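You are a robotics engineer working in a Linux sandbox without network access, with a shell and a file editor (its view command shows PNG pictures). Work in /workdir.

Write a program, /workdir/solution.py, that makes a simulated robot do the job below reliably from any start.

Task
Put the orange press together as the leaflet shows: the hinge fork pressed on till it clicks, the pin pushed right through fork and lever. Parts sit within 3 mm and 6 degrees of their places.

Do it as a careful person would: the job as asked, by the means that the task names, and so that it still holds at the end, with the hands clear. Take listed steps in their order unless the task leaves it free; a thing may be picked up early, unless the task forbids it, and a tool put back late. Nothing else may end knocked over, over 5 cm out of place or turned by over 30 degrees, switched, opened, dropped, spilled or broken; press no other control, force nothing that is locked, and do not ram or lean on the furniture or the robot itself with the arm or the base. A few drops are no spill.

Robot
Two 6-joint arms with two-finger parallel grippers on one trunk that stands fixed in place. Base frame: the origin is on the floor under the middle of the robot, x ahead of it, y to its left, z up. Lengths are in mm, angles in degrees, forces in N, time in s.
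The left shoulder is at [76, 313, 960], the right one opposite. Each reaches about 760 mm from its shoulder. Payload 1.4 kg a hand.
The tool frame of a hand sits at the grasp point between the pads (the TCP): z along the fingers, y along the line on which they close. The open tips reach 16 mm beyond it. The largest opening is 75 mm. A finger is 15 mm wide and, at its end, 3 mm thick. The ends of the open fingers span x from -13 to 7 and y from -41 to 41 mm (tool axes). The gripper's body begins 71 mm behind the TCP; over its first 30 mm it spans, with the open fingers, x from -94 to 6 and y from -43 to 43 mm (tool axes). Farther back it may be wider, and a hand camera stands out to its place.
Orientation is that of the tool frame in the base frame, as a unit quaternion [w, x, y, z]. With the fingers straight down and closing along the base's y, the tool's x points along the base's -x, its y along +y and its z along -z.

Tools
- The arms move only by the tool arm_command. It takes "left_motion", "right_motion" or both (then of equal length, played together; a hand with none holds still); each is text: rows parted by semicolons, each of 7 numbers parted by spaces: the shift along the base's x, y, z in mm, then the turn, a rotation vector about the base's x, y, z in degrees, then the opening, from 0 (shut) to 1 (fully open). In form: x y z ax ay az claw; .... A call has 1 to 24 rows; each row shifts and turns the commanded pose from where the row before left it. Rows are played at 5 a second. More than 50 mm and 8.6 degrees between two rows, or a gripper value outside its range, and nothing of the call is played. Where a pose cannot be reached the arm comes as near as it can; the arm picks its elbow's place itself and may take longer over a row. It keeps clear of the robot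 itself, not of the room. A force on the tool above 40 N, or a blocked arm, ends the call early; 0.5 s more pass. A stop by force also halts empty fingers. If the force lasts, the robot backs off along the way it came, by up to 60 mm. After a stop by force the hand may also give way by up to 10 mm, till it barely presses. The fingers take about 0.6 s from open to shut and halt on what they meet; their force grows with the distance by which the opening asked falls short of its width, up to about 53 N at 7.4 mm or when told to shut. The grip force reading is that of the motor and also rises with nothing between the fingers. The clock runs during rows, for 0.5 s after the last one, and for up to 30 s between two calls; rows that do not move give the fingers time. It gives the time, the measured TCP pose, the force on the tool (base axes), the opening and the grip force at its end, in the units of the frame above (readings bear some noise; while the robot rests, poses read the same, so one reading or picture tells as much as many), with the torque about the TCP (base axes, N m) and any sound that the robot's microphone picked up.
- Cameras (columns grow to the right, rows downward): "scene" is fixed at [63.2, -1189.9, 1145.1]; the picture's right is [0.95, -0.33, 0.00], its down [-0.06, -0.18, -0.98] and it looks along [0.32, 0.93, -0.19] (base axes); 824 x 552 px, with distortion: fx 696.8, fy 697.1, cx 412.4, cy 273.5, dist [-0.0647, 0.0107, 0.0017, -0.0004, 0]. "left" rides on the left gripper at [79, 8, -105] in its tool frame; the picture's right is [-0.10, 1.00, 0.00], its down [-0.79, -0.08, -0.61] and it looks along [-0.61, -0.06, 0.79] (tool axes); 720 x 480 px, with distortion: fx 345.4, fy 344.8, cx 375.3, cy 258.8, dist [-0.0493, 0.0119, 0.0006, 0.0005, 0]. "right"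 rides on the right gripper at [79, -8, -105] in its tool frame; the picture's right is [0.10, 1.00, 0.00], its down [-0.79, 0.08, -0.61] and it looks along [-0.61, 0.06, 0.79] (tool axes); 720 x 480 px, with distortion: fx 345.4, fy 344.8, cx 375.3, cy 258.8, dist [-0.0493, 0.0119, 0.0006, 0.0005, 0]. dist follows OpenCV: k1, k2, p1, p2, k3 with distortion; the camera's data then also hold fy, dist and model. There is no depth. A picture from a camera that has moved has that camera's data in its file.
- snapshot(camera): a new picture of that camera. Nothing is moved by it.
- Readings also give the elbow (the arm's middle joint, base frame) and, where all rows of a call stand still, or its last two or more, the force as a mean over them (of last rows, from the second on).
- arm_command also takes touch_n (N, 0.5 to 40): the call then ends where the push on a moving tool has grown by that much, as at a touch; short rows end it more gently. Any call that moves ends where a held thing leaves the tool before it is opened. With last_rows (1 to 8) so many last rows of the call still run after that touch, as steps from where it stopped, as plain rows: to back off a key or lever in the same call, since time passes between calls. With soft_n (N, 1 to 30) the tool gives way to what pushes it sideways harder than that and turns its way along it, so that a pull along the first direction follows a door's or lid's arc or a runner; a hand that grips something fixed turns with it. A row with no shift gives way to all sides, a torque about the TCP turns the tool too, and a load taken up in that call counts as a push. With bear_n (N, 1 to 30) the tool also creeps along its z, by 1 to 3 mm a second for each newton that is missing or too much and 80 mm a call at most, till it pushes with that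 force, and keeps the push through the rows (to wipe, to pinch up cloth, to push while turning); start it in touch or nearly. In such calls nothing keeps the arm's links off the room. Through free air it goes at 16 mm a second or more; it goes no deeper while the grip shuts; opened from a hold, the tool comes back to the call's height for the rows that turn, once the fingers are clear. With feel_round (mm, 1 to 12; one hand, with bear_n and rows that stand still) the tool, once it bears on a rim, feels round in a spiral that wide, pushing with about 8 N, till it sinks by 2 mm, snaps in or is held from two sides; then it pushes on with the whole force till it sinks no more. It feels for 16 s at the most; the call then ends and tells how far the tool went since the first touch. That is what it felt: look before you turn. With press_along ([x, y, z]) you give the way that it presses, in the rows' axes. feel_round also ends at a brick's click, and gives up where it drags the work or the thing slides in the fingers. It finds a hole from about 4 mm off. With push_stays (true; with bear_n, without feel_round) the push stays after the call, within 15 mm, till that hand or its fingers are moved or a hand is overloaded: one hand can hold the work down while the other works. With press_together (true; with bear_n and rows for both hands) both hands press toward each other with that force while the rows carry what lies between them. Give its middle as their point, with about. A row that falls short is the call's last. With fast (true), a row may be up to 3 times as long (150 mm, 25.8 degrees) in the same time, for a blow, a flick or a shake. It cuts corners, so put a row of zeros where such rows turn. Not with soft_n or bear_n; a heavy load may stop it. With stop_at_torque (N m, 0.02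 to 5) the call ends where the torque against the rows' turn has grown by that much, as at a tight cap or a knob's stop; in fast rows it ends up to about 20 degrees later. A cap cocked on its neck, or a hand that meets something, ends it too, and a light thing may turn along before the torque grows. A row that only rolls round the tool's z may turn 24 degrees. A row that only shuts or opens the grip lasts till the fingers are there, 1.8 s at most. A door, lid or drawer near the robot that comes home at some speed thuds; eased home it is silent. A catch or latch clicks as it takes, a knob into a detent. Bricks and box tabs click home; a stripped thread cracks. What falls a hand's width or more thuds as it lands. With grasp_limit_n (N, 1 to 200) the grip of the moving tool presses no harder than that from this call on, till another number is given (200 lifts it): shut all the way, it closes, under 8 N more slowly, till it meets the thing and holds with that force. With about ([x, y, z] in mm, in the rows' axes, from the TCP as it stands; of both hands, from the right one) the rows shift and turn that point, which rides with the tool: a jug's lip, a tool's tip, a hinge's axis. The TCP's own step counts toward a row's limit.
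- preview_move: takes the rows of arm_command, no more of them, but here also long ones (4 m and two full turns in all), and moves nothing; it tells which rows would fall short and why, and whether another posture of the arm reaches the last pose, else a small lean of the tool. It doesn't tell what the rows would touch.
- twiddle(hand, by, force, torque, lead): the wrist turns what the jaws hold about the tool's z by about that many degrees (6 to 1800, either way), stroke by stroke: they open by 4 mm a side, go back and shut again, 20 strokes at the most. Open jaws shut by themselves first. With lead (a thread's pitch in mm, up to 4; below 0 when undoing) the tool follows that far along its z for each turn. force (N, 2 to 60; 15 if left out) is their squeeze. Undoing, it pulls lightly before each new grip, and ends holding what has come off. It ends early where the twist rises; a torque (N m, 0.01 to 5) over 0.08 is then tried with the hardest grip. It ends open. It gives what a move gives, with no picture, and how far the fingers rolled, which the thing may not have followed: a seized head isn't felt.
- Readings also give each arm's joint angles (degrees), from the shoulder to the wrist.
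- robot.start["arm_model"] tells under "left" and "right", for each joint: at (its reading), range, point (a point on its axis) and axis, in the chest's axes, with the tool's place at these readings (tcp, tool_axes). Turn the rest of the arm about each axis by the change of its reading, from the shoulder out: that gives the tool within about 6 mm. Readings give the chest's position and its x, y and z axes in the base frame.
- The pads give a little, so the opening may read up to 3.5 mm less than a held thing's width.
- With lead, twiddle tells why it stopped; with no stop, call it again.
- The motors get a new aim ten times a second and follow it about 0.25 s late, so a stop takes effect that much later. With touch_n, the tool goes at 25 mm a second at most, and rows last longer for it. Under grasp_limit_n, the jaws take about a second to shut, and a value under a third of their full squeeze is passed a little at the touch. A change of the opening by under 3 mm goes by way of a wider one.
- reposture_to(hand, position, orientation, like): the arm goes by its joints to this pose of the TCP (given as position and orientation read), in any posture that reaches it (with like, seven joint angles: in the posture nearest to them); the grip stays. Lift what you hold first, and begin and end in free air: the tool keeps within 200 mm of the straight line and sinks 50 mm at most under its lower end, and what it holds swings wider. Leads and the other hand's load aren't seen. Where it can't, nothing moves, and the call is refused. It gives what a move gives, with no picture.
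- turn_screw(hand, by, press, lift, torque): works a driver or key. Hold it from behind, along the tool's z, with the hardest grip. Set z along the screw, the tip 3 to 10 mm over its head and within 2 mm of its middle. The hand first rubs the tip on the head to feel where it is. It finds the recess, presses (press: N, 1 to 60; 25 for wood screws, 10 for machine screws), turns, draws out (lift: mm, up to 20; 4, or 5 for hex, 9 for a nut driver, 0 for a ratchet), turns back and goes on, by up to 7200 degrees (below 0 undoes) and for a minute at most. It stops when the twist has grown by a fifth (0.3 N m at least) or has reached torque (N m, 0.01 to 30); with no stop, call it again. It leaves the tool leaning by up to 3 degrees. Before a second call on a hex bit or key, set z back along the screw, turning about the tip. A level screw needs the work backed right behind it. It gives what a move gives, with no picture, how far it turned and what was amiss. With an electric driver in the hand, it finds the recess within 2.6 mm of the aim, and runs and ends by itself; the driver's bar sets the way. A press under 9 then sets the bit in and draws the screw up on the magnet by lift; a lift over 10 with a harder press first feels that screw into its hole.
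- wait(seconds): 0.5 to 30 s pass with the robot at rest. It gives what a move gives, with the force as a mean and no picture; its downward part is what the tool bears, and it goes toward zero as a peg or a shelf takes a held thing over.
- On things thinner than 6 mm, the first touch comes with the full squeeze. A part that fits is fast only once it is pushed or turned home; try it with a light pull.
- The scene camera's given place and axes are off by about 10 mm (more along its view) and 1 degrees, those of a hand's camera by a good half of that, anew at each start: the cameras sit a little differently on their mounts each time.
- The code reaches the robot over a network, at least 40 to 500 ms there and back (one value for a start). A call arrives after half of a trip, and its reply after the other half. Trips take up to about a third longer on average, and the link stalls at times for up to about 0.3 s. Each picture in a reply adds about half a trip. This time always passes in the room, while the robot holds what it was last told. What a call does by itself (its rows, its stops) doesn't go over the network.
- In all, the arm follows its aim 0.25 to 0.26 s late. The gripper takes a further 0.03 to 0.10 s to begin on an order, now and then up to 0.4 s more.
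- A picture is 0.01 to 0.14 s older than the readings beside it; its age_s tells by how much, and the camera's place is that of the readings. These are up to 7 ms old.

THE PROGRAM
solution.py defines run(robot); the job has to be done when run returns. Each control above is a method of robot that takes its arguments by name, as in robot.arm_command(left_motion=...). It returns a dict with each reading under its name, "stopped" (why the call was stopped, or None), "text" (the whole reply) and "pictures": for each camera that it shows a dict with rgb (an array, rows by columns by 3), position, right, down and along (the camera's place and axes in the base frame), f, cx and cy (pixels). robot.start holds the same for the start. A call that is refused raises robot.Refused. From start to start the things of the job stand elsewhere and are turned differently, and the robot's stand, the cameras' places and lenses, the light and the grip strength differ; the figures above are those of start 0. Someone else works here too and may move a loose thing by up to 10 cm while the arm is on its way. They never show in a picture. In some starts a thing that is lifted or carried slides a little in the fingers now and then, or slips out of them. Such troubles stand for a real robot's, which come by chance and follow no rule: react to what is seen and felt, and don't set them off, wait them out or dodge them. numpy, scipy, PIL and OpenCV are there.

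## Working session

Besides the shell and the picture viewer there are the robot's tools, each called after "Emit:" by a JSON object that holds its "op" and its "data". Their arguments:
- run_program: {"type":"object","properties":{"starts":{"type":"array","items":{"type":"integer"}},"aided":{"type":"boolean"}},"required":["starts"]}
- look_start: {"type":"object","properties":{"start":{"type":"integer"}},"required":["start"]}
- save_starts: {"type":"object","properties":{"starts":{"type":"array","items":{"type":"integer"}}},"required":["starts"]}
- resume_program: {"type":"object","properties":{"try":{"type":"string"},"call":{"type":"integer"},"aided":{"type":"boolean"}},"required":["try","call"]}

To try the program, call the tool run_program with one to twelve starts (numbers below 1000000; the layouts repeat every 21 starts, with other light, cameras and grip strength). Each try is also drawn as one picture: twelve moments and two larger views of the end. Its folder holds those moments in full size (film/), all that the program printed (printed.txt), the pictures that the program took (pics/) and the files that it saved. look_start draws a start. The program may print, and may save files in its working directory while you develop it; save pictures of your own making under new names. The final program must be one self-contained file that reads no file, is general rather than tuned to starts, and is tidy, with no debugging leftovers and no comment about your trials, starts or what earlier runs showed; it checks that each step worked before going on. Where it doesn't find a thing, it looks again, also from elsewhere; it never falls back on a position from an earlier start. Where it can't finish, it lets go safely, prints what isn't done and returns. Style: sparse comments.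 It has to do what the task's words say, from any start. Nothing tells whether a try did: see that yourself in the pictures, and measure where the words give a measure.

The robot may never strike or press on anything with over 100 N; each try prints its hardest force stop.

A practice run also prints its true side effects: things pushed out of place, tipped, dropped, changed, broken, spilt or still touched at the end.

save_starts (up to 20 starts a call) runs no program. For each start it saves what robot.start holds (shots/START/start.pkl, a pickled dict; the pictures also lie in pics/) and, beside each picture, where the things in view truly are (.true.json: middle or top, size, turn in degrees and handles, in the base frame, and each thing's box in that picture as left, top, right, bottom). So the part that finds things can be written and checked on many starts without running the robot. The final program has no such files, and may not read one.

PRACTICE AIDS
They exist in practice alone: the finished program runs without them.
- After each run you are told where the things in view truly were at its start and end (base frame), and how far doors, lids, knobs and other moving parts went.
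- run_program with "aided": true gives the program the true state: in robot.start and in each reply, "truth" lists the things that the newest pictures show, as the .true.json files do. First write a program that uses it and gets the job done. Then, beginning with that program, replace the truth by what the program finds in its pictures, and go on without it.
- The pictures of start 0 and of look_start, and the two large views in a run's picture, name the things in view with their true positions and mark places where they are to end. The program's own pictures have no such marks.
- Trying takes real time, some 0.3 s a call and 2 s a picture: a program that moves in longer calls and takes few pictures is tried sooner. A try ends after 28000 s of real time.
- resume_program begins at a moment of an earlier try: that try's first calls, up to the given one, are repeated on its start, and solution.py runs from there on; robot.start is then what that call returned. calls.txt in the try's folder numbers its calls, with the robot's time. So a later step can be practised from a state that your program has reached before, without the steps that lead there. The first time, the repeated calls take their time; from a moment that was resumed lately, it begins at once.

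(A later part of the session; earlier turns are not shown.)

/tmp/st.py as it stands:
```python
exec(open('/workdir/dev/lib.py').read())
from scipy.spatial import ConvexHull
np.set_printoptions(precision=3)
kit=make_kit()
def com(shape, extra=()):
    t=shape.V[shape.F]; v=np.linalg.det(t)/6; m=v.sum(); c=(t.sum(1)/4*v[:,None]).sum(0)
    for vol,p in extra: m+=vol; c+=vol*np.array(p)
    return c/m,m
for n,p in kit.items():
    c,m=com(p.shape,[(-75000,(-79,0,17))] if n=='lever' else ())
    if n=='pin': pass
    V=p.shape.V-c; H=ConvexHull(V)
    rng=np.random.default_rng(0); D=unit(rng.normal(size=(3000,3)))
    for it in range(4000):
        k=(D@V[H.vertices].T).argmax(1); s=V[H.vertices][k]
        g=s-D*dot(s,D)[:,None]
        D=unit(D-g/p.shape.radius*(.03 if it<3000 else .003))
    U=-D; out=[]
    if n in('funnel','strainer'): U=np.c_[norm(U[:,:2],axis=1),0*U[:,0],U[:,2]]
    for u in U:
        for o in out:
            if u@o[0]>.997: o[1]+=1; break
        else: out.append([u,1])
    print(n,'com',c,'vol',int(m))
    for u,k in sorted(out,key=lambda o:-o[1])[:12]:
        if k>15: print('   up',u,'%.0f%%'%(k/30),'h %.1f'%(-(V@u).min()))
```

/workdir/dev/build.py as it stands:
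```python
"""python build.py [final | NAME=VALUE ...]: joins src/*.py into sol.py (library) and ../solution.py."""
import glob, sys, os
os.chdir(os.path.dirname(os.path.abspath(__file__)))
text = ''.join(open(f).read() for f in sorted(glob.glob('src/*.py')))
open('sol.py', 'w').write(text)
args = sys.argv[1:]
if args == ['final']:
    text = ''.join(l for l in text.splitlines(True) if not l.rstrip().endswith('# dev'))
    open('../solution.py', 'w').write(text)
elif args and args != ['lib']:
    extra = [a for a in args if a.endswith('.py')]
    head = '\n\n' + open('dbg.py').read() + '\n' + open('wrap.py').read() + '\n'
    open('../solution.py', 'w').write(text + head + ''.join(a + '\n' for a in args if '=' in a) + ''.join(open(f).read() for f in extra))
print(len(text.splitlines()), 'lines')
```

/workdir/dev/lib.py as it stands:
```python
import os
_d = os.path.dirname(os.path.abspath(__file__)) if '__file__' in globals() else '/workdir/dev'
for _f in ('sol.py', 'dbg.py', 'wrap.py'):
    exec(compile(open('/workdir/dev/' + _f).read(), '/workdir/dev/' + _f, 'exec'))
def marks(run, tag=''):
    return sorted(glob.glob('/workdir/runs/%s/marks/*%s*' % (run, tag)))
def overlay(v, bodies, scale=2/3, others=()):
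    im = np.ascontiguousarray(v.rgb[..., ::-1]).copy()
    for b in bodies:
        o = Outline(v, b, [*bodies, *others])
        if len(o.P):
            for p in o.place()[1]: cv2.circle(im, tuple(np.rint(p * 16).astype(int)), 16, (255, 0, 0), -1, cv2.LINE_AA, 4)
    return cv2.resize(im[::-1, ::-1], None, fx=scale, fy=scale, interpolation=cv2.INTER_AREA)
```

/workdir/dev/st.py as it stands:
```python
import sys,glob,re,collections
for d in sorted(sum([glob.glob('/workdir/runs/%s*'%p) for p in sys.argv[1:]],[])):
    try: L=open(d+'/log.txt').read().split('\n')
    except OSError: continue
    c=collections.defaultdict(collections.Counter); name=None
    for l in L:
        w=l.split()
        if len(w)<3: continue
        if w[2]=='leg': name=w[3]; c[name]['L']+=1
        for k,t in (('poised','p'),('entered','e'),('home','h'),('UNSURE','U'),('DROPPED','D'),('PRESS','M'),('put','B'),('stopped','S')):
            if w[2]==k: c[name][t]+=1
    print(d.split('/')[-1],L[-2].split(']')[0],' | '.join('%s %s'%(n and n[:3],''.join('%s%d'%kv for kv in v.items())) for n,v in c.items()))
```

```bash
cd /workdir/dev; mkdir -p old/src_v12; cp src/* old/src_v12/; python build.py final; cp ../solution.py old/final_v12.py; python lint.py ../solution.py; awk 'length>128' ../solution.py; grep -n 'log(\|shot(\|mark(\|DEG' ../solution.py; python st.py 043; grep -h "centre\|DROPPED\|SLID\|UNSURE\|stopped\|fell" /workdir/runs/043*/log.txt | cut -c1-110 | sed 's/(-\?[0-9].*//'
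```

```text
2269 lines
unused attrs set()
unused globals []
985:        picture = self.robot.snapshot(camera=self.side)['pictures'][self.side]
043_start104 [545 853s sle L1p4e1h1 | rin L2p4e1h1 | fun L2p1e1h1 | str L1p1e1h1 | for L1p2e1h1 | lev L3D1p2e1h1 | pin L2p2e1h1
043_start105 [483 860s sle L1p2e1h2 | rin L1p4e1h2 | fun L1p1e1h1 | str L2D1p2e1h2 | for L3D1p1e1h1 | lev L1p3e1h3 | pin L1p2e1h1
043_start106 [424 630s sle L1p1e1h1 | rin L1p2e1h1 | fun L1p3e1h1 | str L1p1e1h1 | for L1p2e1h1 | lev L2p1e1h1 | pin L1p3e1h1
043_start107 [423 762s sle L1p2e1h1 | rin L2p1e1h2 | fun L1p1e1h1 | str L1p4e1h1 | for L1p1e1h1 | lev L1p1e1h1 | pin L1p2e1h1
043_start108 [421 654s sle L1p2e1h1 | rin L2D1p1e1h2 | fun L1p1e1h1 | str L2D1p2e1h1 | for L1p1e1h1 | lev L1p1e1h1 | pin L3D1p1e1h1
043_start109 [448 782s sle L1p2e1h4 | rin L2p1e1h2 | fun L1p1e1h2 | str L1p1e1h1 | for L2p2e1h1 | lev L1p2e1h3 | pin L1p2e1h3
043_start110 [421 816s sle L1p1e1h3 | rin L2p1e1h2 | fun L1p4e1h1 | str L1p2e1h1 | for L2p2e1h1 | lev L1p1e1h1 | pin L1p1e1h1
043_start111 [515 838s sle L1p2e1h1 | rin L1p4e1h2 | fun L1p1e1h1 | str L1p4e1h1 | for L1p4e1h1 | lev L1p5e2h1 | pin L3p1e1h1
043_start112 [464 712s sle L1p4e1h2 | rin L2p2e1h1 | fun L1p3e1h1 | str L1p1e1h1 | for L1p3e1h1 | lev L1p4e1h1 | pin L1p3e1h1
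043_start113 [461 729s sle L1p1e1h2 | rin L1p1e1h1 | fun L2p4e1h1 | str L1p1e1h1 | for L1p2e1h1 | lev L1p2e1h7 | pin L1p4e1h7
043_start114 [545 873s sle L1p1e1h2 | rin L2p2e1h2 | fun L1p2e1h1 | str L1p1e1h1 | for L2p3e1h1 | lev L1p4e1h1 | pin L2p6e3h2
043_start115 [442 669s sle L1p1e1h3 | rin L1p4e1h1 | fun L1p2e1h1 | str L1p4e1h1 | for L1p4e1h1 | lev L1p2e1h1 | pin L1p1e1h1
[241 390s] SLID 0.67 [ 9.1  0.4 -0.  -0.2  1.4  0.7]
[298 469s] centre [0.6 0.6 0. ] 
[307 480s] centre [-0.1 -0.4  0. ] 
[372 580s] DROPPED lever [570.3 106.6 922.9]
[385 609s] SLID 0.67 [ 1.8 -6.2 -1.4  0.2 -0.2  2.3]
[219 405s] DROPPED strainer [604.  192.8 892.3]
[257 469s] centre [-0.5  3.4  0. ] 
[262 476s] centre [-0.9  0.8  0. ] 
[265 479s] centre [-0.4  0.4  0. ] 
[284 517s] DROPPED fork [ 537.6 -138.3  873.8]
[226 360s] centre [1.5 2.3 0. ] 
[235 371s] centre [-0.4  0.6  0. ] 
[172 340s] SLID 0.81 [-2.5 -0.2  4.6  0.4 -3.9  0.3]
[246 455s] centre [ 1.6 -0.5  0. ] 
[255 469s] centre [ 0.1 -2.   0. ] 
[264 483s] centre [ 0.1 -2.   0. ] 
[272 495s] centre end [-0.1 -0.6  0.8]
[111 204s] DROPPED ring [ 520.3 -273.2  797.7]
[213 352s] DROPPED strainer [307.4 333.1 805.5]
[250 403s] centre [ 0.7 -0.7  0. ] 
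[257 412s] centre [-0.1 -0.6  0. ] 
[374 592s] DROPPED pin [ 300.  -141.1  789.1]
[239 433s] centre [0.  0.3 0. ] 
[259 519s] centre [0.2 0.6 0. ] 
[251 421s] centre [-0.7 -0.1  0. ] 
[249 396s] centre [0.8 0.5 0. ] 
[254 402s] centre [ 0.7 -0.3  0. ] 
[239 395s] centre [1.3 2.1 0. ] 
[248 407s] centre [0.3 1.6 0. ] 
[253 413s] centre [-0.3  0.6  0. ] 
[181 308s] SLID 0.82 [ 2.6 -0.7  8.   0.3 -0.5 -0.2]
[236 388s] centre [0.9 1.1 0. ] 
[240 393s] centre [0.9 0.  0. ] 
[246 400s] centre [-0.1  0.2  0. ] 
[251 401s] centre [-0.3  2.   0. ] 
[257 408s] centre [-1.  0.  0.] 
[263 415s] centre [-1.7  0.8  0. ] 
[270 423s] centre end [-1.8  0.4  1.1]
```

```bash
cd /workdir/runs; grep -v "s\] measure\|feel\|respot\|take miss" 043_start113/log.txt | awk -F'[][ ]' '$2>=335' | cut -c1-150 | grep -v "inspect\|seat? [srf]"; cd ../dev; python build.py lib >/dev/null; python toff.py 043 | head -12
```

```text
[336 542s] entered 1.5 -20.2 [12.8  0.8  0. ] 2.2 [-1.2  0.9 -3.5]
[337 544s] slid -1.9 [ 3.  -0.1  0. ] [ 1.3  0.1 -2.8]
[340 546s] home 0 0.0 2.7 [0.5 0.9 0. ] 1.0 [ 0.3  0.8 -2. ] 
[343 548s] home 1 0.0 3.4 [0.6 1.3 0. ] 1.0 [ 0.3  2.8 -1.8] 
[346 554s] home 2 2.0 0.3 [1.6 0.5 0. ] 0.9 [-1.4  0.8 -1.2] 
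[349 560s] home 3 2.5 0.0 [ 1.1 -0.3  0. ] 1.0 [2.5 1.5 0.5] 
[352 566s] home 4 3.0 0.1 [ 1.3 -0.4  0. ] 1.5 [-2.6  5.1 -1.2] 
[355 571s] home 5 3 0.2 [ 1.3 -0.1  0. ] 1.1 [-1.9  5.8 -2.5] 
[358 576s] home 6 3 0.1 [ 1.3 -0.2  0. ] 1.5 [-1.8  6.1 -2. ] 
[358 576s] swing 0.6 (0.07377816928747905, array([ 1.3, -0.2,  0. ]), 1.4987603294859628)
[363 582s] seat? lever -0.5 [ 1.2 -0.7  0. ] 1.4
[363 582s] swing? 0.4
[363 582s] seat? lever -0.5 [ 1.2 -0.7  0. ] 1.4
[363 582s] swing? 0.4
[367 588s] seat? lever -0.2 [ 0.5 -0.7  0. ] 1.8
[367 588s] swing? 0.3
[367 588s] seat? pin 193.6 [-95.8   0.  159.1] 112.5
[367 588s] leg pin left hops 1 cost 2.1 grasp [  0.  -19.3   8.4] [-1.  0.  0.] [ 0.   0.6 -0.8] 0.0 0.8 None
[377 605s]   search 0.66 [-2.2  0.  -1.1  0.2 -0.1 -6.3]
[383 612s] gripped 19.5 57.2
[391 626s] skid [-0.1  0.   0.7] [-0.1  0.   1.1]
[396 632s] poised 0.5 2.8 [ 0.6  0.  -2.1] 0.1
[407 648s] poised 0.7 2.3 [ 1.3  0.  -2.2] 0.2
[412 653s] poised 0.4 3.7 [ 0.4  0.  -2.3] 0.2
[418 660s] poised 0.5 2.4 [ 0.2  0.  -1.3] 0.3
[419 662s] touch -0.5 [0.6 0.  2.3] [-1.3  2.5 -1. ]
[420 664s] rub 0 -1.2 [1.  0.  2.8] [-3.1 -0.8 -0.5]
[421 668s] rub 0.8 -1.1 [0.4 0.  4.1] [-2.9  1.  -1.6]
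[422 671s] rub 1.5 -11.2 [-2.8  0.  -1.2] [-0.9  0.5 -2.3]
[424 671s] entered 1.5 -12.0 [-0.3  0.  -1.2] 1.3 [-0.9  0.5 -2.3]
[425 673s] slid 15.6 [0.9 0.  0.6] [ 0.  -0.9  0. ]
[426 675s] slid 7.5 [1.4 0.  0.8] [-1.   1.5  0.6]
[427 676s] slid 0.7 [1.2 0.  0.8] [-1.8  1.4 -0.8]
[430 677s] home 0 0.0 1.8 [-0.7  0.  -0.2] 0.7 [-4.1  1.9  0.1] 
[433 680s] home 1 0.0 1.7 [-0.8  0.  -0.3] 0.5 [-2.  -0.9  2.5] 
[436 685s] home 2 2.0 1.8 [-0.9  0.  -0.3] 1.1 [-4.9  2.6 -0.7] 
[439 691s] home 3 2.5 1.7 [-0.9  0.  -0.6] 1.1 [-2.   0.2 -2.5] 
[442 696s] home 4 3.0 1.7 [-1.1  0.  -0.5] 1.7 [-5.5  1.2 -0.5] 
[445 701s] home 5 3 1.6 [-1.1  0.  -0.7] 1.4 [-5.5 -0.2 -1.1] 
[448 707s] home 6 3 1.6 [-1.2  0.  -0.6] 1.4 [-7.5  1.6 -1.4] 
[453 714s] seat? pin 2.7 [ 0.   0.  -1.5] 2.6
[457 722s] on press pin 0.79 [-2.   0.  -0.2  0.9 -2.2 -1.6]
[457 722s] on press pin 0.35 [-10.4   0.3  -1.    0.4   0.5  -1.6]
[457 722s] on press pin 0.40 [-5.8  0.3 -0.6  0.3 -0.7 -1.4]
[457 722s] on press pin 0.80 [-2.1  0.1 -0.2  0.9 -2.2 -1.6]
[457 722s] on press pin 0.82 [-2.1  0.1 -0.   1.2 -3.1 -1.6]
[457 722s] seat? pin 2.1 [-1.   0.  -1.9] 3.5
[461 729s] seat? lever 0.6 [ 0.4 -0.3  0. ] 1.7
[461 729s] swing? -0.3
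[461 729s] seat? pin 2.5 [-0.3  0.  -2.2] 3.4
043_start104 | ring  0.2,-0.1 | funnel -0.8, 1.0 | strainer  0.0, 0.2 | Ifork -0.2, 0.8 | Ilever -0.1, 0.0 | Ipin -0.5,-0.8 -0.9,-1.8 -0.4,-0.1
043_start105 | ring  0.2,-0.4 | funnel -0.9,-0.7 | strainer -0.2,-1.0 | Ifork -0.6,-0.4 | Ilever -0.0,-0.3 | Ipin -0.1,-1.0 -0.1,-1.5  0.0,-0.7
043_start106 | ring  0.2,-0.2 | funnel -1.1,-0.6 | strainer -0.7,-0.7 | Ifork -0.1,-0.7 | Ilever  0.0,-0.6 | Ipin  0.4,-1.3 -0.0,-1.5 -0.1,-0.7
043_start107 | ring  0.3,-0.7 | funnel -0.0, 0.1 | strainer  0.0, 0.2 | Ifork  0.2, 1.0 | Ilever  0.3, 1.2 | Ipin  0.1,-0.6 -0.6, 0.4 -0.6, 1.6
043_start108 | ring  0.5,-0.1 | funnel -0.6, 0.8 | strainer -0.6,-0.1 | Ifork -0.4, 0.4 | Ilever -0.2, 0.0 | Ipin  0.1,-0.2 -0.4,-0.4  0.1, 0.0
043_start109 | ring  0.0,-0.4 | funnel  0.9,-1.0 | strainer -0.8,-1.3 | Ifork -1.0,-0.8 | Ilever -0.6,-1.3 | Ipin  0.2,-1.0  0.1,-2.0 -0.6,-1.3
043_start110 | ring  0.3,-0.3 | funnel -1.0,-0.7 | strainer -0.5,-0.6 | Ifork -0.6,-0.6 | Ilever -0.5,-0.3 | Ipin  0.1,-0.8 -0.6,-1.2 -0.7,-0.4
043_start111 | ring  0.2,-0.4 | funnel  0.4, 0.3 | strainer  0.5,-0.1 | Ifork  0.3,-0.2 | Ilever  0.4,-0.4 | Ipin  0.4,-0.8 -0.0,-1.7  0.1,-0.9
043_start112 | ring  0.1, 0.0 | funnel  0.7,-0.2 | strainer -1.0,-0.6 | Ifork -0.7,-0.3 | Ilever -0.5,-0.4 | Ipin  0.0,-0.2 -0.3,-1.0 -0.5,-0.5
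043_start113 | ring  0.1, 0.0 | funnel -1.3,-0.8 | strainer -0.6,-1.7 | Ifork -0.7,-1.0 | Ilever -0.7,-1.8 | Ipin -0.0,-0.9 -0.6,-1.6 -0.6,-1.8
043_start114 | ring  0.1,-0.2 | funnel -1.2,-0.5 | strainer  0.0,-0.6 | Ifork -0.2,-0.3 | Ilever -0.6,-1.1 | Ipin -0.3,-0.7 -0.7,-1.6 -1.1,-0.9
043_start115 | ring  0.2,-0.5 | funnel -0.6,-0.5 | strainer  1.0,-2.3 | Ifork  0.8,-1.3 | Ilever  1.3,-2.5 | Ipin -0.2,-0.3  0.3,-1.5  1.3,-2.5
```

```bash
cd /workdir/dev; python build.py dev; du -sh /workdir/runs; df -h /workdir | tail -1
```

```text
2313 lines
12G	/workdir/runs
/dev/vda        252G   14G   69G  17% /
```

Emit:
{"op": "run_program", "data": {"starts": [116,117,118,120,121,122,123,124,125,224,245,266]}}

```text
start 116: the program ran to its end; ended at 866 s after 577 calls; force stops 0; side effects: none; picture: runs/044_start116/film.png
truly, at the start (base frame, mm): column sleeve middle [502.0, -140.0, 777.0], turned -65.0 degrees; ring bracket middle [654.0, -225.0, 757.0], turned -141.0 degrees; juice funnel middle [617.0, 313.0, 771.0], turned -93.0 degrees; cone strainer middle [472.0, -5.0, 765.0], turned 12.0 degrees; press lever middle [507.0, 187.0, 774.0], turned -166.0 degrees; hinge pin middle [433.0, -123.0, 749.0], turned -98.0 degrees; hinge fork middle [515.0, -284.0, 768.0], turned 70.0 degrees; clay griddle middle [490.0, -480.0, 755.0], turned -70.0 degrees; banana leaf tamale middle [290.0, 766.0, 760.0], turned 2.0 degrees; corn husk tamale middle [360.0, 766.0, 760.0], turned 1.0 degrees; banana leaf tamale middle [428.0, 766.0, 760.0], turned 2.0 degrees; brazier base middle [541.0, -685.0, 799.0], turned -90.0 degrees; corn husk tamale middle [500.0, 766.0, 760.0], turned -1.0 degrees; tamale tray middle [395.0, 830.0, 746.0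], turned 0.0 degrees
truly, at the end (base frame, mm): column sleeve middle [615.0, -61.0, 793.0], turned -90.0 degrees; ring bracket middle [615.0, -4.0, 846.0], turned -90.0 degrees; juice funnel middle [614.0, 19.0, 835.0], turned -124.0 degrees; cone strainer middle [613.0, 20.0, 866.0], turned -18.0 degrees; press lever middle [616.0, 31.0, 895.0], turned -90.0 degrees; hinge pin middle [606.0, -61.0, 907.0], turned -90.0 degrees; hinge fork middle [615.0, -63.0, 894.0], turned -90.0 degrees; clay griddle middle [490.0, -480.0, 755.0], turned -70.0 degrees; brazier base middle [541.0, -685.0, 799.0], turned -90.0 degrees; pot frame middle [675.0, -460.0, 750.0], turned -90.0 degrees
done
cpu 64 missing []

start 117: the program ran to its end; ended at 926 s after 560 calls; force stops 0; side effects: none; picture: runs/044_start117/film.png
truly, at the start (base frame, mm): column sleeve middle [398.0, -265.0, 777.0], turned 67.0 degrees; ring bracket middle [575.0, -198.0, 757.0], turned 177.0 degrees; juice funnel middle [566.0, 333.0, 771.0], turned 163.0 degrees; cone strainer middle [418.0, 324.0, 765.0], turned 35.0 degrees; press lever middle [449.0, 204.0, 774.0], turned -175.0 degrees; hinge pin middle [388.0, -13.0, 749.0], turned -1.0 degrees; hinge fork middle [455.0, -174.0, 768.0], turned -29.0 degrees; clay griddle middle [440.0, -430.0, 755.0], turned -70.0 degrees; brazier base middle [491.0, -635.0, 799.0], turned -90.0 degrees; pot frame middle [625.0, -410.0, 750.0], turned -90.0 degrees; banana leaf tamale middle [240.0, 816.0, 760.0], turned 2.0 degrees; corn husk tamale middle [310.0, 816.0, 760.0], turned 1.0 degrees
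truly, at the end (base frame, mm): column sleeve middle [565.0, -11.0, 793.0], turned 90.0 degrees; ring bracket middle [565.0, 46.0, 846.0], turned -90.0 degrees; juice funnel middle [564.0, 70.0, 835.0], turned 110.0 degrees; cone strainer middle [564.0, 69.0, 866.0], turned 5.0 degrees; press lever middle [565.0, 81.0, 894.0], turned -90.0 degrees; hinge pin middle [557.0, -10.0, 907.0], turned -90.0 degrees; hinge fork middle [565.0, -13.0, 894.0], turned -90.0 degrees; clay griddle middle [440.0, -430.0, 755.0], turned -70.0 degrees; brazier base middle [491.0, -635.0, 799.0], turned -90.0 degrees; pot frame middle [625.0, -410.0, 750.0], turned -90.0 degrees
done
cpu 63 missing []

start 118: the program ran to its end; ended at 764 s after 416 calls; force stops 0; side effects: none; picture: runs/044_start118/film.png
truly, at the start (base frame, mm): column sleeve middle [445.0, 104.0, 777.0], turned -100.0 degrees; ring bracket middle [705.0, -159.0, 757.0], turned -1.0 degrees; juice funnel middle [592.0, 332.0, 771.0], turned 76.0 degrees; cone strainer middle [448.0, 359.0, 765.0], turned -9.0 degrees; press lever middle [507.0, 208.0, 774.0], turned -177.0 degrees; hinge pin middle [433.0, -110.0, 749.0], turned -39.0 degrees; hinge fork middle [491.0, -205.0, 768.0], turned 88.0 degrees; clay griddle middle [440.0, -430.0, 755.0], turned -70.0 degrees; brazier base middle [491.0, -635.0, 799.0], turned -90.0 degrees; banana leaf tamale middle [240.0, 816.0, 760.0], turned 2.0 degrees; corn husk tamale middle [310.0, 816.0, 760.0], turned 1.0 degrees; pot frame middle [625.0, -410.0, 750.0], turned -90.0 degrees; banana leaf tamale middle [378.0, 816.0, 760.0], turned 2.0 degrees; corn husk tamale middle [450.0, 816.0, 760.0], turned -1.0 degrees
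truly, at the end (base frame, mm): column sleeve middle [565.0, -11.0, 793.0], turned -90.0 degrees; ring bracket middle [565.0, 46.0, 846.0], turned -90.0 degrees; juice funnel middle [564.0, 70.0, 835.0], turned 144.0 degrees; cone strainer middle [565.0, 70.0, 866.0], turned 26.0 degrees; press lever middle [565.0, 81.0, 894.0], turned -90.0 degrees; hinge pin middle [557.0, -10.0, 907.0], turned -90.0 degrees; hinge fork middle [565.0, -13.0, 894.0], turned -90.0 degrees; clay griddle middle [440.0, -430.0, 755.0], turned -70.0 degrees; brazier base middle [491.0, -635.0, 799.0], turned -90.0 degrees; pot frame middle [625.0, -410.0, 750.0], turned -90.0 degrees
done
cpu 64 missing []

start 120: the program ran to its end; ended at 628 s after 392 calls; force stops 0; side effects: none; picture: runs/044_start120/film.png
truly, at the start (base frame, mm): column sleeve middle [417.0, -333.0, 777.0], turned 85.0 degrees; ring bracket middle [513.0, -212.0, 757.0], turned 169.0 degrees; juice funnel middle [725.0, 224.0, 771.0], turned 135.0 degrees; cone strainer middle [419.0, 323.0, 765.0], turned -122.0 degrees; press lever middle [392.0, 170.0, 774.0], turned -177.0 degrees; hinge pin middle [380.0, -19.0, 749.0], turned -166.0 degrees; hinge fork middle [342.0, -199.0, 768.0], turned 125.0 degrees; orange press base middle [515.0, 2.0, 812.0], turned -90.0 degrees; corn husk tamale middle [260.0, 766.0, 760.0], turned 1.0 degrees; banana leaf tamale middle [328.0, 766.0, 760.0], turned 2.0 degrees; corn husk tamale middle [400.0, 766.0, 760.0], turned -1.0 degrees; clay griddle middle [390.0, -480.0, 755.0], turned -70.0 degrees
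truly, at the end (base frame, mm): column sleeve middle [515.0, -60.0, 793.0], turned 90.0 degrees; ring bracket middle [515.0, -4.0, 846.0], turned -90.0 degrees; juice funnel middle [514.0, 20.0, 835.0], turned 146.0 degrees; cone strainer middle [514.0, 20.0, 866.0], turned -136.0 degrees; press lever middle [516.0, 31.0, 895.0], turned -90.0 degrees; hinge pin middle [506.0, -60.0, 907.0], turned -89.0 degrees; hinge fork middle [515.0, -63.0, 894.0], turned -90.0 degrees; clay griddle middle [390.0, -480.0, 755.0], turned -70.0 degrees; brazier base middle [441.0, -685.0, 799.0], turned -90.0 degrees; pot frame middle [575.0, -460.0, 750.0], turned -90.0 degrees; banana leaf tamale middle [328.0, 766.0, 760.0], turned 2.0 degrees; corn husk tamale middle [260.0, 766.0, 760.0], turned 1.0 degrees; corn husk tamale middle [400.0, 766.0, 760.0], turned -1.0 degrees; banana leaf tamale middle [190.0, 766.0, 760.0], turned 2.0 degrees
done
cpu 67 missing []

start 121: the program ran to its end; ended at 666 s after 412 calls; force stops 0; side effects: none; picture: runs/044_start121/film.png
truly, at the start (base frame, mm): column sleeve middle [367.0, -386.0, 777.0], turned -133.0 degrees; ring bracket middle [465.0, -328.0, 757.0], turned -84.0 degrees; juice funnel middle [532.0, 242.0, 771.0], turned -156.0 degrees; cone strainer middle [358.0, 255.0, 765.0], turned -107.0 degrees; press lever middle [403.0, 118.0, 774.0], turned -179.0 degrees; hinge pin middle [395.0, -85.0, 749.0], turned 47.0 degrees; hinge fork middle [359.0, -237.0, 768.0], turned 55.0 degrees; orange press base middle [515.0, -98.0, 812.0], turned -90.0 degrees; orange press leaflet middle [721.0, -60.0, 873.0], turned -94.0 degrees
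truly, at the end (base frame, mm): column sleeve middle [515.0, -161.0, 793.0], turned -180.0 degrees; ring bracket middle [515.0, -104.0, 846.0], turned -90.0 degrees; juice funnel middle [516.0, -80.0, 835.0], turned -86.0 degrees; cone strainer middle [516.0, -80.0, 866.0], turned -97.0 degrees; press lever middle [516.0, -68.0, 895.0], turned -90.0 degrees; hinge pin middle [507.0, -160.0, 907.0], turned -91.0 degrees; hinge fork middle [515.0, -163.0, 894.0], turned -90.0 degrees; clay griddle middle [390.0, -580.0, 755.0], turned -70.0 degrees; banana leaf tamale middle [328.0, 666.0, 760.0], turned 2.0 degrees; corn husk tamale middle [260.0, 666.0, 760.0], turned 1.0 degrees; corn husk tamale middle [400.0, 666.0, 760.0], turned -1.0 degrees; pot frame middle [575.0, -560.0, 750.0], turned -90.0 degrees; tamale tray middle [295.0, 730.0, 746.0], turned 0.0 degrees; corn husk tamale middle [331.0, 796.0, 760.0], turned -1.0 degrees; brazier base middle [441.0, -785.0, 799.0], turned -90.0 degrees; banana leaf tamale middle [401.0, 796.0, 760.0], turned -2.0 degrees
done
cpu 55 missing []

start 122: the program ran to its end; ended at 934 s after 528 calls; force stops 0; side effects: none; picture: runs/044_start122/film.png
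truly, at the start (base frame, mm): column sleeve middle [308.0, 155.0, 777.0], turned 171.0 degrees; ring bracket middle [474.0, -183.0, 757.0], turned -109.0 degrees; juice funnel middle [514.0, 343.0, 771.0], turned 8.0 degrees; cone strainer middle [281.0, 349.0, 765.0], turned 107.0 degrees; press lever middle [477.0, 215.0, 774.0], turned 177.0 degrees; hinge pin middle [303.0, 18.0, 749.0], turned 24.0 degrees; hinge fork middle [323.0, -265.0, 768.0], turned 32.0 degrees; orange press base middle [465.0, 52.0, 812.0], turned -90.0 degrees; corn husk tamale middle [210.0, 816.0, 760.0], turned 1.0 degrees; banana leaf tamale middle [278.0, 816.0, 760.0], turned 2.0 degrees; banana leaf tamale middle [140.0, 816.0, 760.0], turned 2.0 degrees; corn husk tamale middle [350.0, 816.0, 760.0], turned -1.0 degrees
truly, at the end (base frame, mm): column sleeve middle [465.0, -10.0, 793.0], turned -90.0 degrees; ring bracket middle [465.0, 46.0, 846.0], turned -90.0 degrees; juice funnel middle [464.0, 70.0, 835.0], turned 136.0 degrees; cone strainer middle [464.0, 70.0, 866.0], turned 96.0 degrees; press lever middle [466.0, 81.0, 894.0], turned -90.0 degrees; hinge pin middle [457.0, -10.0, 907.0], turned -90.0 degrees; hinge fork middle [465.0, -13.0, 894.0], turned -90.0 degrees; clay griddle middle [340.0, -430.0, 755.0], turned -70.0 degrees; brazier base middle [391.0, -635.0, 799.0], turned -90.0 degrees; pot frame middle [525.0, -410.0, 750.0], turned -90.0 degrees
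done
cpu 70 missing []

start 123: the program ran to its end; ended at 844 s after 458 calls; force stops 0; side effects: none; picture: runs/044_start123/film.png
truly, at the start (base frame, mm): column sleeve middle [459.0, -175.0, 777.0], turned -95.0 degrees; ring bracket middle [628.0, -349.0, 757.0], turned -170.0 degrees; juice funnel middle [643.0, 287.0, 771.0], turned 57.0 degrees; cone strainer middle [443.0, 258.0, 765.0], turned -46.0 degrees; press lever middle [469.0, 119.0, 774.0], turned 175.0 degrees; hinge pin middle [473.0, -79.0, 749.0], turned 172.0 degrees; hinge fork middle [440.0, -264.0, 768.0], turned 111.0 degrees; clay griddle middle [440.0, -530.0, 755.0], turned -70.0 degrees; banana leaf tamale middle [240.0, 716.0, 760.0], turned 2.0 degrees; corn husk tamale middle [310.0, 716.0, 760.0], turned 1.0 degrees; banana leaf tamale middle [378.0, 716.0, 760.0], turned 2.0 degrees; corn husk tamale middle [450.0, 716.0, 760.0], turned -1.0 degrees; tamale tray middle [345.0, 780.0, 746.0], turned 0.0 degrees; brazier base middle [491.0, -735.0, 799.0], turned -90.0 degrees; pot frame middle [625.0, -510.0, 750.0], turned -90.0 degrees; banana leaf tamale middle [313.0, 846.0, 760.0], turned -2.0 degrees
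truly, at the end (base frame, mm): column sleeve middle [565.0, -111.0, 793.0], turned -90.0 degrees; ring bracket middle [565.0, -54.0, 846.0], turned -90.0 degrees; juice funnel middle [565.0, -30.0, 835.0], turned 102.0 degrees; cone strainer middle [567.0, -30.0, 866.0], turned 4.0 degrees; press lever middle [566.0, -18.0, 895.0], turned -90.0 degrees; hinge pin middle [556.0, -110.0, 907.0], turned -89.0 degrees; hinge fork middle [565.0, -113.0, 894.0], turned -90.0 degrees; clay griddle middle [440.0, -530.0, 755.0], turned -70.0 degrees; corn husk tamale middle [310.0, 716.0, 760.0], turned 1.0 degrees; banana leaf tamale middle [378.0, 716.0, 760.0], turned 2.0 degrees; pot frame middle [625.0, -510.0, 750.0], turned -90.0 degrees; brazier base middle [491.0, -735.0, 799.0], turned -90.0 degrees; tamale tray middle [345.0, 780.0, 746.0], turned 0.0 degrees
done
cpu 59 missing []

start 124: the program ran to its end; ended at 913 s after 498 calls; force stops 0; side effects: none; picture: runs/044_start124/film.png
truly, at the start (base frame, mm): column sleeve middle [454.0, -193.0, 777.0], turned 122.0 degrees; ring bracket middle [562.0, -356.0, 757.0], turned 174.0 degrees; juice funnel middle [740.0, 111.0, 771.0], turned -123.0 degrees; cone strainer middle [459.0, 236.0, 765.0], turned 13.0 degrees; press lever middle [522.0, 75.0, 774.0], turned 164.0 degrees; hinge pin middle [371.0, -162.0, 749.0], turned 93.0 degrees; hinge fork middle [463.0, -261.0, 768.0], turned 69.0 degrees; corn husk tamale middle [310.0, 616.0, 760.0], turned 1.0 degrees; banana leaf tamale middle [240.0, 616.0, 760.0], turned 2.0 degrees; banana leaf tamale middle [378.0, 616.0, 760.0], turned 2.0 degrees; clay griddle middle [440.0, -630.0, 755.0], turned -70.0 degrees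; corn husk tamale middle [450.0, 616.0, 760.0], turned -1.0 degrees; tamale tray middle [345.0, 680.0, 746.0], turned 0.0 degrees; banana leaf tamale middle [313.0, 746.0, 760.0], turned -2.0 degrees; corn husk tamale middle [381.0, 746.0, 760.0], turned -1.0 degrees; banana leaf tamale middle [451.0, 746.0, 760.0], turned -2.0 degrees
truly, at the end (base frame, mm): column sleeve middle [565.0, -210.0, 793.0], turned 90.0 degrees; ring bracket middle [565.0, -154.0, 846.0], turned -90.0 degrees; juice funnel middle [564.0, -131.0, 835.0], turned -157.0 degrees; cone strainer middle [564.0, -129.0, 866.0], turned -77.0 degrees; press lever middle [565.0, -118.0, 894.0], turned -90.0 degrees; hinge pin middle [556.0, -210.0, 907.0], turned -91.0 degrees; hinge fork middle [565.0, -213.0, 894.0], turned -90.0 degrees; corn husk tamale middle [310.0, 616.0, 760.0], turned 1.0 degrees; banana leaf tamale middle [378.0, 616.0, 760.0], turned 2.0 degrees; banana leaf tamale middle [240.0, 616.0, 760.0], turned 2.0 degrees; corn husk tamale middle [450.0, 616.0, 760.0], turned -1.0 degrees; clay griddle middle [440.0, -630.0, 755.0], turned -70.0 degrees; tamale tray middle [345.0, 680.0, 746.0], turned 0.0 degrees; banana leaf tamale middle [313.0, 746.0, 760.0], turned -2.0 degrees; corn husk tamale middle [381.0, 746.0, 760.0], turned -1.0 degrees; banana leaf tamale middle [451.0, 746.0, 760.0], turned -2.0 degrees
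done
cpu 74 missing []

start 125: the program ran to its end; ended at 841 s after 512 calls; force stops 0; side effects: none; picture: runs/044_start125/film.png
truly, at the start (base frame, mm): column sleeve middle [512.0, -117.0, 777.0], turned 115.0 degrees; ring bracket middle [540.0, -245.0, 757.0], turned 25.0 degrees; juice funnel middle [738.0, 292.0, 771.0], turned -122.0 degrees; cone strainer middle [457.0, 373.0, 765.0], turned -141.0 degrees; press lever middle [530.0, 203.0, 774.0], turned 32.0 degrees; hinge pin middle [462.0, -7.0, 749.0], turned 116.0 degrees; hinge fork middle [412.0, -303.0, 768.0], turned -36.0 degrees; clay griddle middle [490.0, -480.0, 755.0], turned -70.0 degrees; banana leaf tamale middle [290.0, 766.0, 760.0], turned 2.0 degrees; corn husk tamale middle [360.0, 766.0, 760.0], turned 1.0 degrees; banana leaf tamale middle [428.0, 766.0, 760.0], turned 2.0 degrees; brazier base middle [541.0, -685.0, 799.0], turned -90.0 degrees; corn husk tamale middle [500.0, 766.0, 760.0], turned -1.0 degrees; tamale tray middle [395.0, 830.0, 746.0], turned 0.0 degrees
truly, at the end (base frame, mm): column sleeve middle [615.0, -60.0, 793.0], turned 90.0 degrees; ring bracket middle [615.0, -4.0, 846.0], turned -90.0 degrees; juice funnel middle [614.0, 20.0, 835.0], turned -96.0 degrees; cone strainer middle [616.0, 19.0, 866.0], turned 131.0 degrees; press lever middle [614.0, 31.0, 894.0], turned -90.0 degrees; hinge pin middle [607.0, -60.0, 907.0], turned -90.0 degrees; hinge fork middle [615.0, -63.0, 894.0], turned -90.0 degrees; clay griddle middle [490.0, -480.0, 755.0], turned -70.0 degrees; banana leaf tamale middle [290.0, 766.0, 760.0], turned 2.0 degrees; corn husk tamale middle [360.0, 766.0, 760.0], turned 1.0 degrees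; brazier base middle [541.0, -685.0, 799.0], turned -90.0 degrees; banana leaf tamale middle [428.0, 766.0, 760.0], turned 2.0 degrees; pot frame middle [675.0, -460.0, 750.0], turned -90.0 degrees
done
cpu 67 missing []

start 224: the program ran to its end; ended at 953 s after 482 calls; force stops 0; side effects: none; picture: runs/044_start224/film.png
truly, at the start (base frame, mm): column sleeve middle [412.0, -18.0, 777.0], turned -108.0 degrees; ring bracket middle [302.0, -324.0, 757.0], turned 173.0 degrees; juice funnel middle [654.0, -16.0, 771.0], turned -50.0 degrees; cone strainer middle [598.0, 232.0, 765.0], turned 7.0 degrees; press lever middle [470.0, 51.0, 774.0], turned 131.0 degrees; hinge pin middle [212.0, -170.0, 749.0], turned -106.0 degrees; hinge fork middle [334.0, -90.0, 768.0], turned 21.0 degrees; orange press base middle [437.0, -150.0, 812.0], turned -135.0 degrees; orange press leaflet middle [617.0, -300.0, 873.0], turned -135.0 degrees; clay griddle middle [7.0, -403.0, 755.0], turned -115.0 degrees
truly, at the end (base frame, mm): column sleeve middle [393.0, -195.0, 793.0], turned -135.0 degrees; ring bracket middle [432.0, -155.0, 846.0], turned -135.0 degrees; juice funnel middle [448.0, -138.0, 835.0], turned 11.0 degrees; cone strainer middle [448.0, -138.0, 866.0], turned -5.0 degrees; press lever middle [457.0, -130.0, 895.0], turned -135.0 degrees; hinge pin middle [386.0, -189.0, 907.0], turned 43.0 degrees; hinge fork middle [390.0, -197.0, 894.0], turned -135.0 degrees; pot frame middle [152.0, -520.0, 750.0], turned -135.0 degrees; orange press leaflet middle [617.0, -300.0, 873.0], turned -135.0 degrees; orange press base middle [437.0, -150.0, 812.0], turned -135.0 degrees; clay griddle middle [7.0, -403.0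, 755.0], turned -115.0 degrees
done
cpu 69 missing []

start 245: the program ran to its end; ended at 730 s after 464 calls; force stops 0; side effects: none; picture: runs/044_start245/film.png
truly, at the start (base frame, mm): column sleeve middle [412.0, -18.0, 777.0], turned -108.0 degrees; ring bracket middle [302.0, -324.0, 757.0], turned 173.0 degrees; juice funnel middle [654.0, -16.0, 771.0], turned -50.0 degrees; cone strainer middle [598.0, 232.0, 765.0], turned 7.0 degrees; press lever middle [470.0, 51.0, 774.0], turned 131.0 degrees; hinge pin middle [212.0, -170.0, 749.0], turned -106.0 degrees; hinge fork middle [334.0, -90.0, 768.0], turned 21.0 degrees; orange press base middle [437.0, -150.0, 812.0], turned -135.0 degrees; orange press leaflet middle [618.0, -300.0, 873.0], turned -135.0 degrees; pot frame middle [152.0, -520.0, 750.0], turned -135.0 degrees
truly, at the end (base frame, mm): column sleeve middle [393.0, -194.0, 793.0], turned -45.0 degrees; ring bracket middle [432.0, -155.0, 846.0], turned -135.0 degrees; juice funnel middle [450.0, -138.0, 835.0], turned -18.0 degrees; cone strainer middle [452.0, -137.0, 866.0], turned -15.0 degrees; press lever middle [458.0, -131.0, 895.0], turned -135.0 degrees; hinge pin middle [386.0, -189.0, 907.0], turned -135.0 degrees; hinge fork middle [390.0, -197.0, 894.0], turned -135.0 degrees; pot frame middle [152.0, -520.0, 750.0], turned -135.0 degrees; orange press leaflet middle [618.0, -300.0, 873.0], turned -135.0 degrees; orange press base middle [437.0, -150.0, 812.0], turned -135.0 degrees; clay griddle middle [7.0, -403.0, 755.0], turned -115.0 degrees
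done
cpu 70 missing []

start 266: the program ran to its end; ended at 826 s after 549 calls; force stops 0; side effects: none; picture: runs/044_start266/film.png
truly, at the start (base frame, mm): column sleeve middle [412.0, -18.0, 777.0], turned -108.0 degrees; ring bracket middle [302.0, -324.0, 757.0], turned 173.0 degrees; juice funnel middle [654.0, -16.0, 771.0], turned -50.0 degrees; cone strainer middle [598.0, 232.0, 765.0], turned 7.0 degrees; press lever middle [470.0, 51.0, 774.0], turned 131.0 degrees; hinge pin middle [212.0, -170.0, 749.0], turned -106.0 degrees; hinge fork middle [334.0, -90.0, 768.0], turned 21.0 degrees; orange press base middle [437.0, -150.0, 812.0], turned -135.0 degrees; orange press leaflet middle [617.0, -300.0, 873.0], turned -135.0 degrees
truly, at the end (base frame, mm): column sleeve middle [392.0, -195.0, 793.0], turned -45.0 degrees; ring bracket middle [432.0, -155.0, 846.0], turned -135.0 degrees; juice funnel middle [448.0, -137.0, 835.0], turned -85.0 degrees; cone strainer middle [449.0, -138.0, 866.0], turned 4.0 degrees; press lever middle [457.0, -129.0, 894.0], turned -135.0 degrees; hinge pin middle [386.0, -189.0, 907.0], turned -135.0 degrees; hinge fork middle [390.0, -197.0, 894.0], turned -135.0 degrees; pot frame middle [152.0, -520.0, 750.0], turned -135.0 degrees; orange press leaflet middle [617.0, -300.0, 873.0], turned -135.0 degrees; orange press base middle [437.0, -150.0, 812.0], turned -135.0 degrees
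done
cpu 77 missing []
```

```bash
cd /workdir/dev; python st.py 044; python toff.py 044 | head -12; grep -v "s\] measure\|feel\|respot\|take miss\|inspect\|skid" /workdir/runs/044_start245/log.txt | sed -n '/leg strainer/,$p' | grep -v "seat? \(sl\|ri\|fo\)" | cut -c1-130 | head -70
```

```text
044_start116 [575 856s sle L1p1e1h2 | rin L1p1e1h1 | fun L2p2e1h2 | str L1p4e1h1 | for L3D1p4e1h1 | lev L1p8e2h3 | pin L1p2e1h1
044_start117 [558 916s sle L1p3e1h4 | rin L2p2e1h1 | fun L1p1e1h1 | str L1p1e1h1 | for L1p1e1h2 | lev L2D1p4e1h3 | pin L1p6e3h1
044_start118 [414 753s sle L1p2e1h2 | rin L3p4e1h1 | fun L1p2e1h1 | str L1p2e1h1 | for L2p1e1h1 | lev L1p1e1h1 | pin L1p1e1h7
044_start120 [390 619s sle L1p2e1h1 | rin L1p1e1h1 | fun L2p4e1h1 | str L1p2e1h1 | for L1p1e1h2 | lev L1p2e1h2 | pin L1p2e1h1
044_start121 [410 657s sle L1p1e1h1 | rin L1p2e1h1 | fun L1p1e1h1 | str L1p1e1h1 | for L1p1e1h1 | lev L1p1e1h1 | pin L2p2e1h2
044_start122 [526 924s sle L3D1p4e1h1 | rin L1p2e1h1 | fun L1p4e1h1 | str L1p5e2h1 | for L1p3e1h1 | lev L1p4e1h1 | pin L1p2e1h1
044_start123 [455 830s sle L1p2e1h3 | rin L1p3e1h1 | fun L1p4e1h2 | str L1p4e1h1 | for L1p1e1h1 | lev L1p1e1h1 | pin L2p3e1h1
044_start124 [496 903s sle L1p1e1h1 | rin L1p2e1h2 | fun L2p4e1h2 | str L1p1e1h1 | for L2p1e1h1 | lev L3D2p1e1h1 | pin L2p1e1h1
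044_start125 [510 832s sle L1p1e1h2 | rin L3p4e1h2 | fun L2p4e1h1 | str L1p4e1h1 | for L1p1e1h1 | lev L1p2e1h1 | pin L2p1e1h1
044_start224 [480 941s sle L1p3e1h1 | rin L1p1e1h1 | fun L1p3e1h1 | str L1p4e1h1 | for L1p2e1h1 | lev L1p6e4h3 | pin L3D1p1e1h1
044_start245 [461 717s sle L1p1e1h1 | rin L1p1e1h1 | fun L2D1p2e1h1 | str L1p2e1h1 | for L1p3e1h1 | lev L1p7e3h1 | pin L2p1e1h1
044_start266 [547 817s sle L1p1e1h1 | rin L1p1e1h1 | fun L1p3e1h1 | str L1p2e1h1 | for L1p1e1h1 | lev L3p14e10U1B1h1 | pin L2p2e1h1
044_start116 | ring  0.1, 0.1 | funnel -0.3,-1.5 | strainer -0.5,-1.3 | Ifork -0.3,-1.3 | Ilever  0.0,-1.7 | Ipin -0.0,-1.1  0.2,-1.7 -0.0,-2.0
044_start117 | ring  0.4,-0.4 | funnel -0.7,-0.7 | strainer -0.2,-1.1 | Ifork -0.1,-0.9 | Ilever -0.1,-1.4 | Ipin -0.3,-0.8 -0.5,-2.1  0.1,-1.4
044_start118 | ring  0.3,-0.0 | funnel -0.1,-0.3 | strainer -0.8,-0.2 | Ifork -1.0,-0.1 | Ilever -1.0, 0.1 | Ipin -0.1,-0.3 -0.5,-1.2 -0.9,-0.2
044_start120 | ring  0.2,-0.0 | funnel -0.3,-0.2 | strainer -0.2,-0.9 | Ifork -0.4,-0.7 | Ilever -0.0,-1.1 | Ipin  0.3,-0.3 -0.6,-0.9 -0.0,-1.1
044_start121 | ring  0.2,-0.6 | funnel  0.3,-1.4 | strainer  0.2,-1.3 | Ifork -0.5, 0.8 | Ilever -0.8, 0.8 | Ipin  0.3,-1.0 -0.5,-0.3 -0.5, 0.9
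044_start122 | ring  0.1,-0.5 | funnel -0.0,-0.7 | strainer -0.4,-1.0 | Ifork -1.2,-0.2 | Ilever -0.9,-0.7 | Ipin -0.2,-1.3 -0.5,-2.6 -0.8,-0.7
044_start123 | ring  0.3,-0.1 | funnel -0.1,-1.5 | strainer -0.6, 1.6 | Ifork -0.7, 1.8 | Ilever  0.1, 1.9 | Ipin -0.0,-0.9 -0.0,-0.3 -0.4, 1.4
044_start124 | ring  0.3,-0.2 | funnel -1.2,-0.7 | strainer -0.1,-0.9 | Ifork  0.3,-0.1 | Ilever  0.3,-0.6 | Ipin -0.1,-0.3  0.1,-1.4  0.2,-1.2
044_start125 | ring  0.3, 0.1 | funnel -0.2, 1.2 | strainer -0.2, 0.7 | Ifork  0.0, 0.9 | Ilever  0.2, 0.5 | Ipin -0.2,-0.2 -0.4,-1.1  0.3, 0.5
044_start224 | ring  0.4,-0.7 | funnel  0.2,-0.4 | strainer -0.1,-0.2 | Ifork  0.3,-0.5 | Ilever -0.1,-0.5 | Ipin -0.2,-0.6  0.2,-1.1 -0.1,-0.2
044_start245 | ring  0.4, 0.3 | funnel -0.9, 0.2 | strainer  0.8, 0.5 | Ifork  1.1, 0.8 | Ilever -0.3, 1.2 | Ipin -0.4, 0.0 -1.1, 0.6 -0.6, 2.1
044_start266 | ring  0.2, 0.3 | funnel -0.2,-1.0 | strainer  0.1,-0.2 | Ifork -0.9,-0.2 | Ilever -1.1,-0.2 | Ipin  0.1,-0.1 -0.5,-1.1 -0.3,-0.2
[191 317s] leg strainer left hops 1 cost 1.3 grasp [-4.5  5.4 36.9] [0.8 0.6 0. ] [ 0.4 -0.5 -0.8] 0.0 0.0 None
[202 336s] gripped 37.8 54.8
[214 353s] poised 0.6 4.9 [-0.2  0.2  0. ] 0.2
[217 356s] poised 0.4 3.5 [-0.   0.5  0. ] 0.2
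[218 358s] touch -3.0 [-0.2  1.2  0. ] [ 2.3 -1.3  0.1]
[219 360s] rub 0 -14.7 [-0.7  4.3  0. ] [ 0.5 -1.5  0.2]
[221 360s] entered 0 -14.4 [-0.2  2.   0. ] 1.0 [ 0.5 -1.5  0.2]
[222 362s] slid 0.8 [-0.1 -0.8  0. ] [ 1.  -0.2  0.6]
[225 363s] home 0 0.0 0.8 [ 0.3 -1.7  0. ] 0.7 [ 2.3 -0.7  2.3] 
[225 363s] centre [ 1.5 -0.6  0. ] (0.8279567475368594, array([ 0.3, -1.7,  0. ]), 0.6588669411527441)
[234 376s] centre [-1.4  0.4  0. ] (1.8081257684594902, array([-1.5, -0.4,  0. ]), 0.3225270882411787)
[238 380s] centre [-1.3 -0.6  0. ] (2.2397603840429383, array([-1.4, -1.4,  0. ]), 0.2755006883127206)
[246 390s] centre end [-0.2 -0.4  0.4]
[251 395s] seat? strainer -0.1 [-1.4 -0.8  0. ] 1.2
[251 395s] seat? strainer -0.1 [-1.4 -0.8  0. ] 1.2
[251 395s] leg fork right hops 1 cost 3.0 grasp [ 3.   2.  26.7] [-1. -0. -0.] [ 0.  -0.2 -1. ] 0.0 0.0 None
[260 415s] gripped 35.3 54.7
[262 417s] SLID 0.80 [-8.  -0.7 28.9  1.6 -0.5 -1.2]
[277 445s] poised 0.5 4.0 [-1.4 -1.5  0. ] 0.2
[281 449s] poised 0.5 3.4 [-1.7 -1.   0. ] 0.1
[285 453s] poised 0.3 2.3 [-1.1 -0.3  0. ] 0.1
[286 455s] touch -3.6 [0.3 0.3 0. ] [ 0.8 -0.5  0.9]
[287 456s] rub 0 -7.1 [-0.7 -0.3  0. ] [ 0.2  0.6 -0.6]
[289 456s] entered 0 -6.6 [-0.1  0.2  0. ] 0.2 [ 0.2  0.6 -0.6]
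[290 458s] slid 0.9 [1.1 0.8 0. ] [ 0.6 -1.1 -0.9]
[293 460s] home 0 0.0 -1.6 [0.  0.4 0. ] 0.2 [1.9 0.1 4.3] snap
[302 471s] seat? funnel -0.3 [-1.5  0.1  0. ] 0.5
[302 471s] seat? strainer -0.3 [-1.1 -0.8  0. ] 1.0
[302 471s] seat? lever -125.5 [233.8 209.4   0. ] 94.3
[302 471s] swing? -121.3
[302 471s] leg lever right hops 1 cost 4.4 grasp [-140.4    1.8   63.1] [ 0.  -1.   0.3] [-0.3 -0.2 -0.9] 0.0 0.8 None
[316 494s] gripped 23.0 54.8
[331 521s] poised 0.6 1.2 [-0.5 -2.6  0. ] 1.4
[336 523s] SLID 0.54 [  1.4   0.9 -16.   -0.4   6.5   0.3]
[339 526s] poised 15.9 2.8 [ 24.7 -16.1   0. ] 2.8
[347 536s] poised 0.4 12.1 [ 2.1 -3.8  0. ] 0.7
[350 538s] poised 0.5 8.9 [ 0.9 -2.5  0. ] 0.3
[351 541s] touch 0.5 [ 1.2 -2.4  0. ] [ 1.8  1.  -0.8]
[352 542s] rub 0 0.2 [ 0.6 -4.1  0. ] [ 1.5  0.4 -0.1]
[353 546s] rub 0.8 0.3 [ 0.9 -5.3  0. ] [-0.6 -1.1 -2.6]
[355 546s] entered 0.8 0.6 [ 1.4 -4.4  0. ] 1.4 [-0.6 -1.1 -2.6]
[361 553s] poised 0.5 3.9 [ 0.2 -3.3  0. ] 0.4
[368 562s] poised 0.6 4.1 [ 1.4 -1.8  0. ] 0.3
[369 564s] touch 0.3 [ 1.5 -0.8  0. ] [6.5 1.5 2.1]
[370 565s] rub 0 0.1 [ 1.5 -2.6  0. ] [-1.2  0.2 -1.9]
[371 569s] rub 0.8 0.4 [ 1.7 -4.8  0. ] [5.  1.1 1.1]
[372 572s] rub 1.5 -0.2 [ 1.2 -8.4  0. ] [2.1 0.5 0.2]
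[374 572s] entered 1.5 0.6 [ 1.6 -7.8  0. ] 1.8 [2.1 0.5 0.2]
[378 576s] poised 0.5 4.2 [ 1.  -0.4  0. ] 0.3
[379 578s] touch 0.3 [ 1.4 -0.3  0. ] [2.1 1.  0.1]
[380 580s] rub 0 0.2 [ 2.2 -2.4  0. ] [-0.9  0.7 -3.7]
[381 583s] rub 0.8 -0.1 [ 1.4 -3.1  0. ] [ 0.6  0.9 -0.7]
[382 587s] rub 1.5 -4.0 [ 1.5 -0.4  0. ] [ 0.7  2.  -2.6]
[383 590s] rub 2.2 -8.9 [ 2.2 -1.2  0. ] [-3.2  1.2 -3.1]
[385 590s] entered 2.2 -9.6 [2.2 0.1 0. ] 0.7 [-3.2  1.2 -3.1]
[386 593s] slid 2.9 [2.  2.2 0. ] [-0.3  0.  -2.6]
[389 594s] home 0 0.0 1.2 [ 0.2 -0.3  0. ] 0.4 [-3.1  1.1 -4.2] 
[389 594s] swing 0.1 (1.1520689793938388, array([ 0.2, -0.3,  0. ]), 0.37115919729430447)
[394 600s] seat? lever 0.8 [ 0.  -0.1  0. ] 1.7
[394 600s] swing? 0.1
[394 600s] seat? lever 0.8 [ 0.  -0.1  0. ] 1.7
[394 600s] swing? 0.1
[398 605s] seat? funnel 0.3 [ 0.6 -0.3  0. ] 0.8
[398 605s] seat? strainer -0.5 [-1.7 -0.2  0. ] 1.4
[398 605s] seat? lever 0.7 [-0.4 -0.1  0. ] 2.0
[398 605s] swing? 0.8
[398 605s] seat? pin 141.4 [-97.7   0.  155.4] 30.1
[398 605s] leg pin right hops 2 cost 9.8 grasp [ 0.  23.5  8.2] [-1.  0.  0.] [ 0.  -0.2 -1. ] 0.8 0.0 None
[409 634s] gripped 6.7 55.2
[411 636s] SLID 0.63 [ 7.1 -0.2  2.   0.4 -0.4 -0.3]
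```

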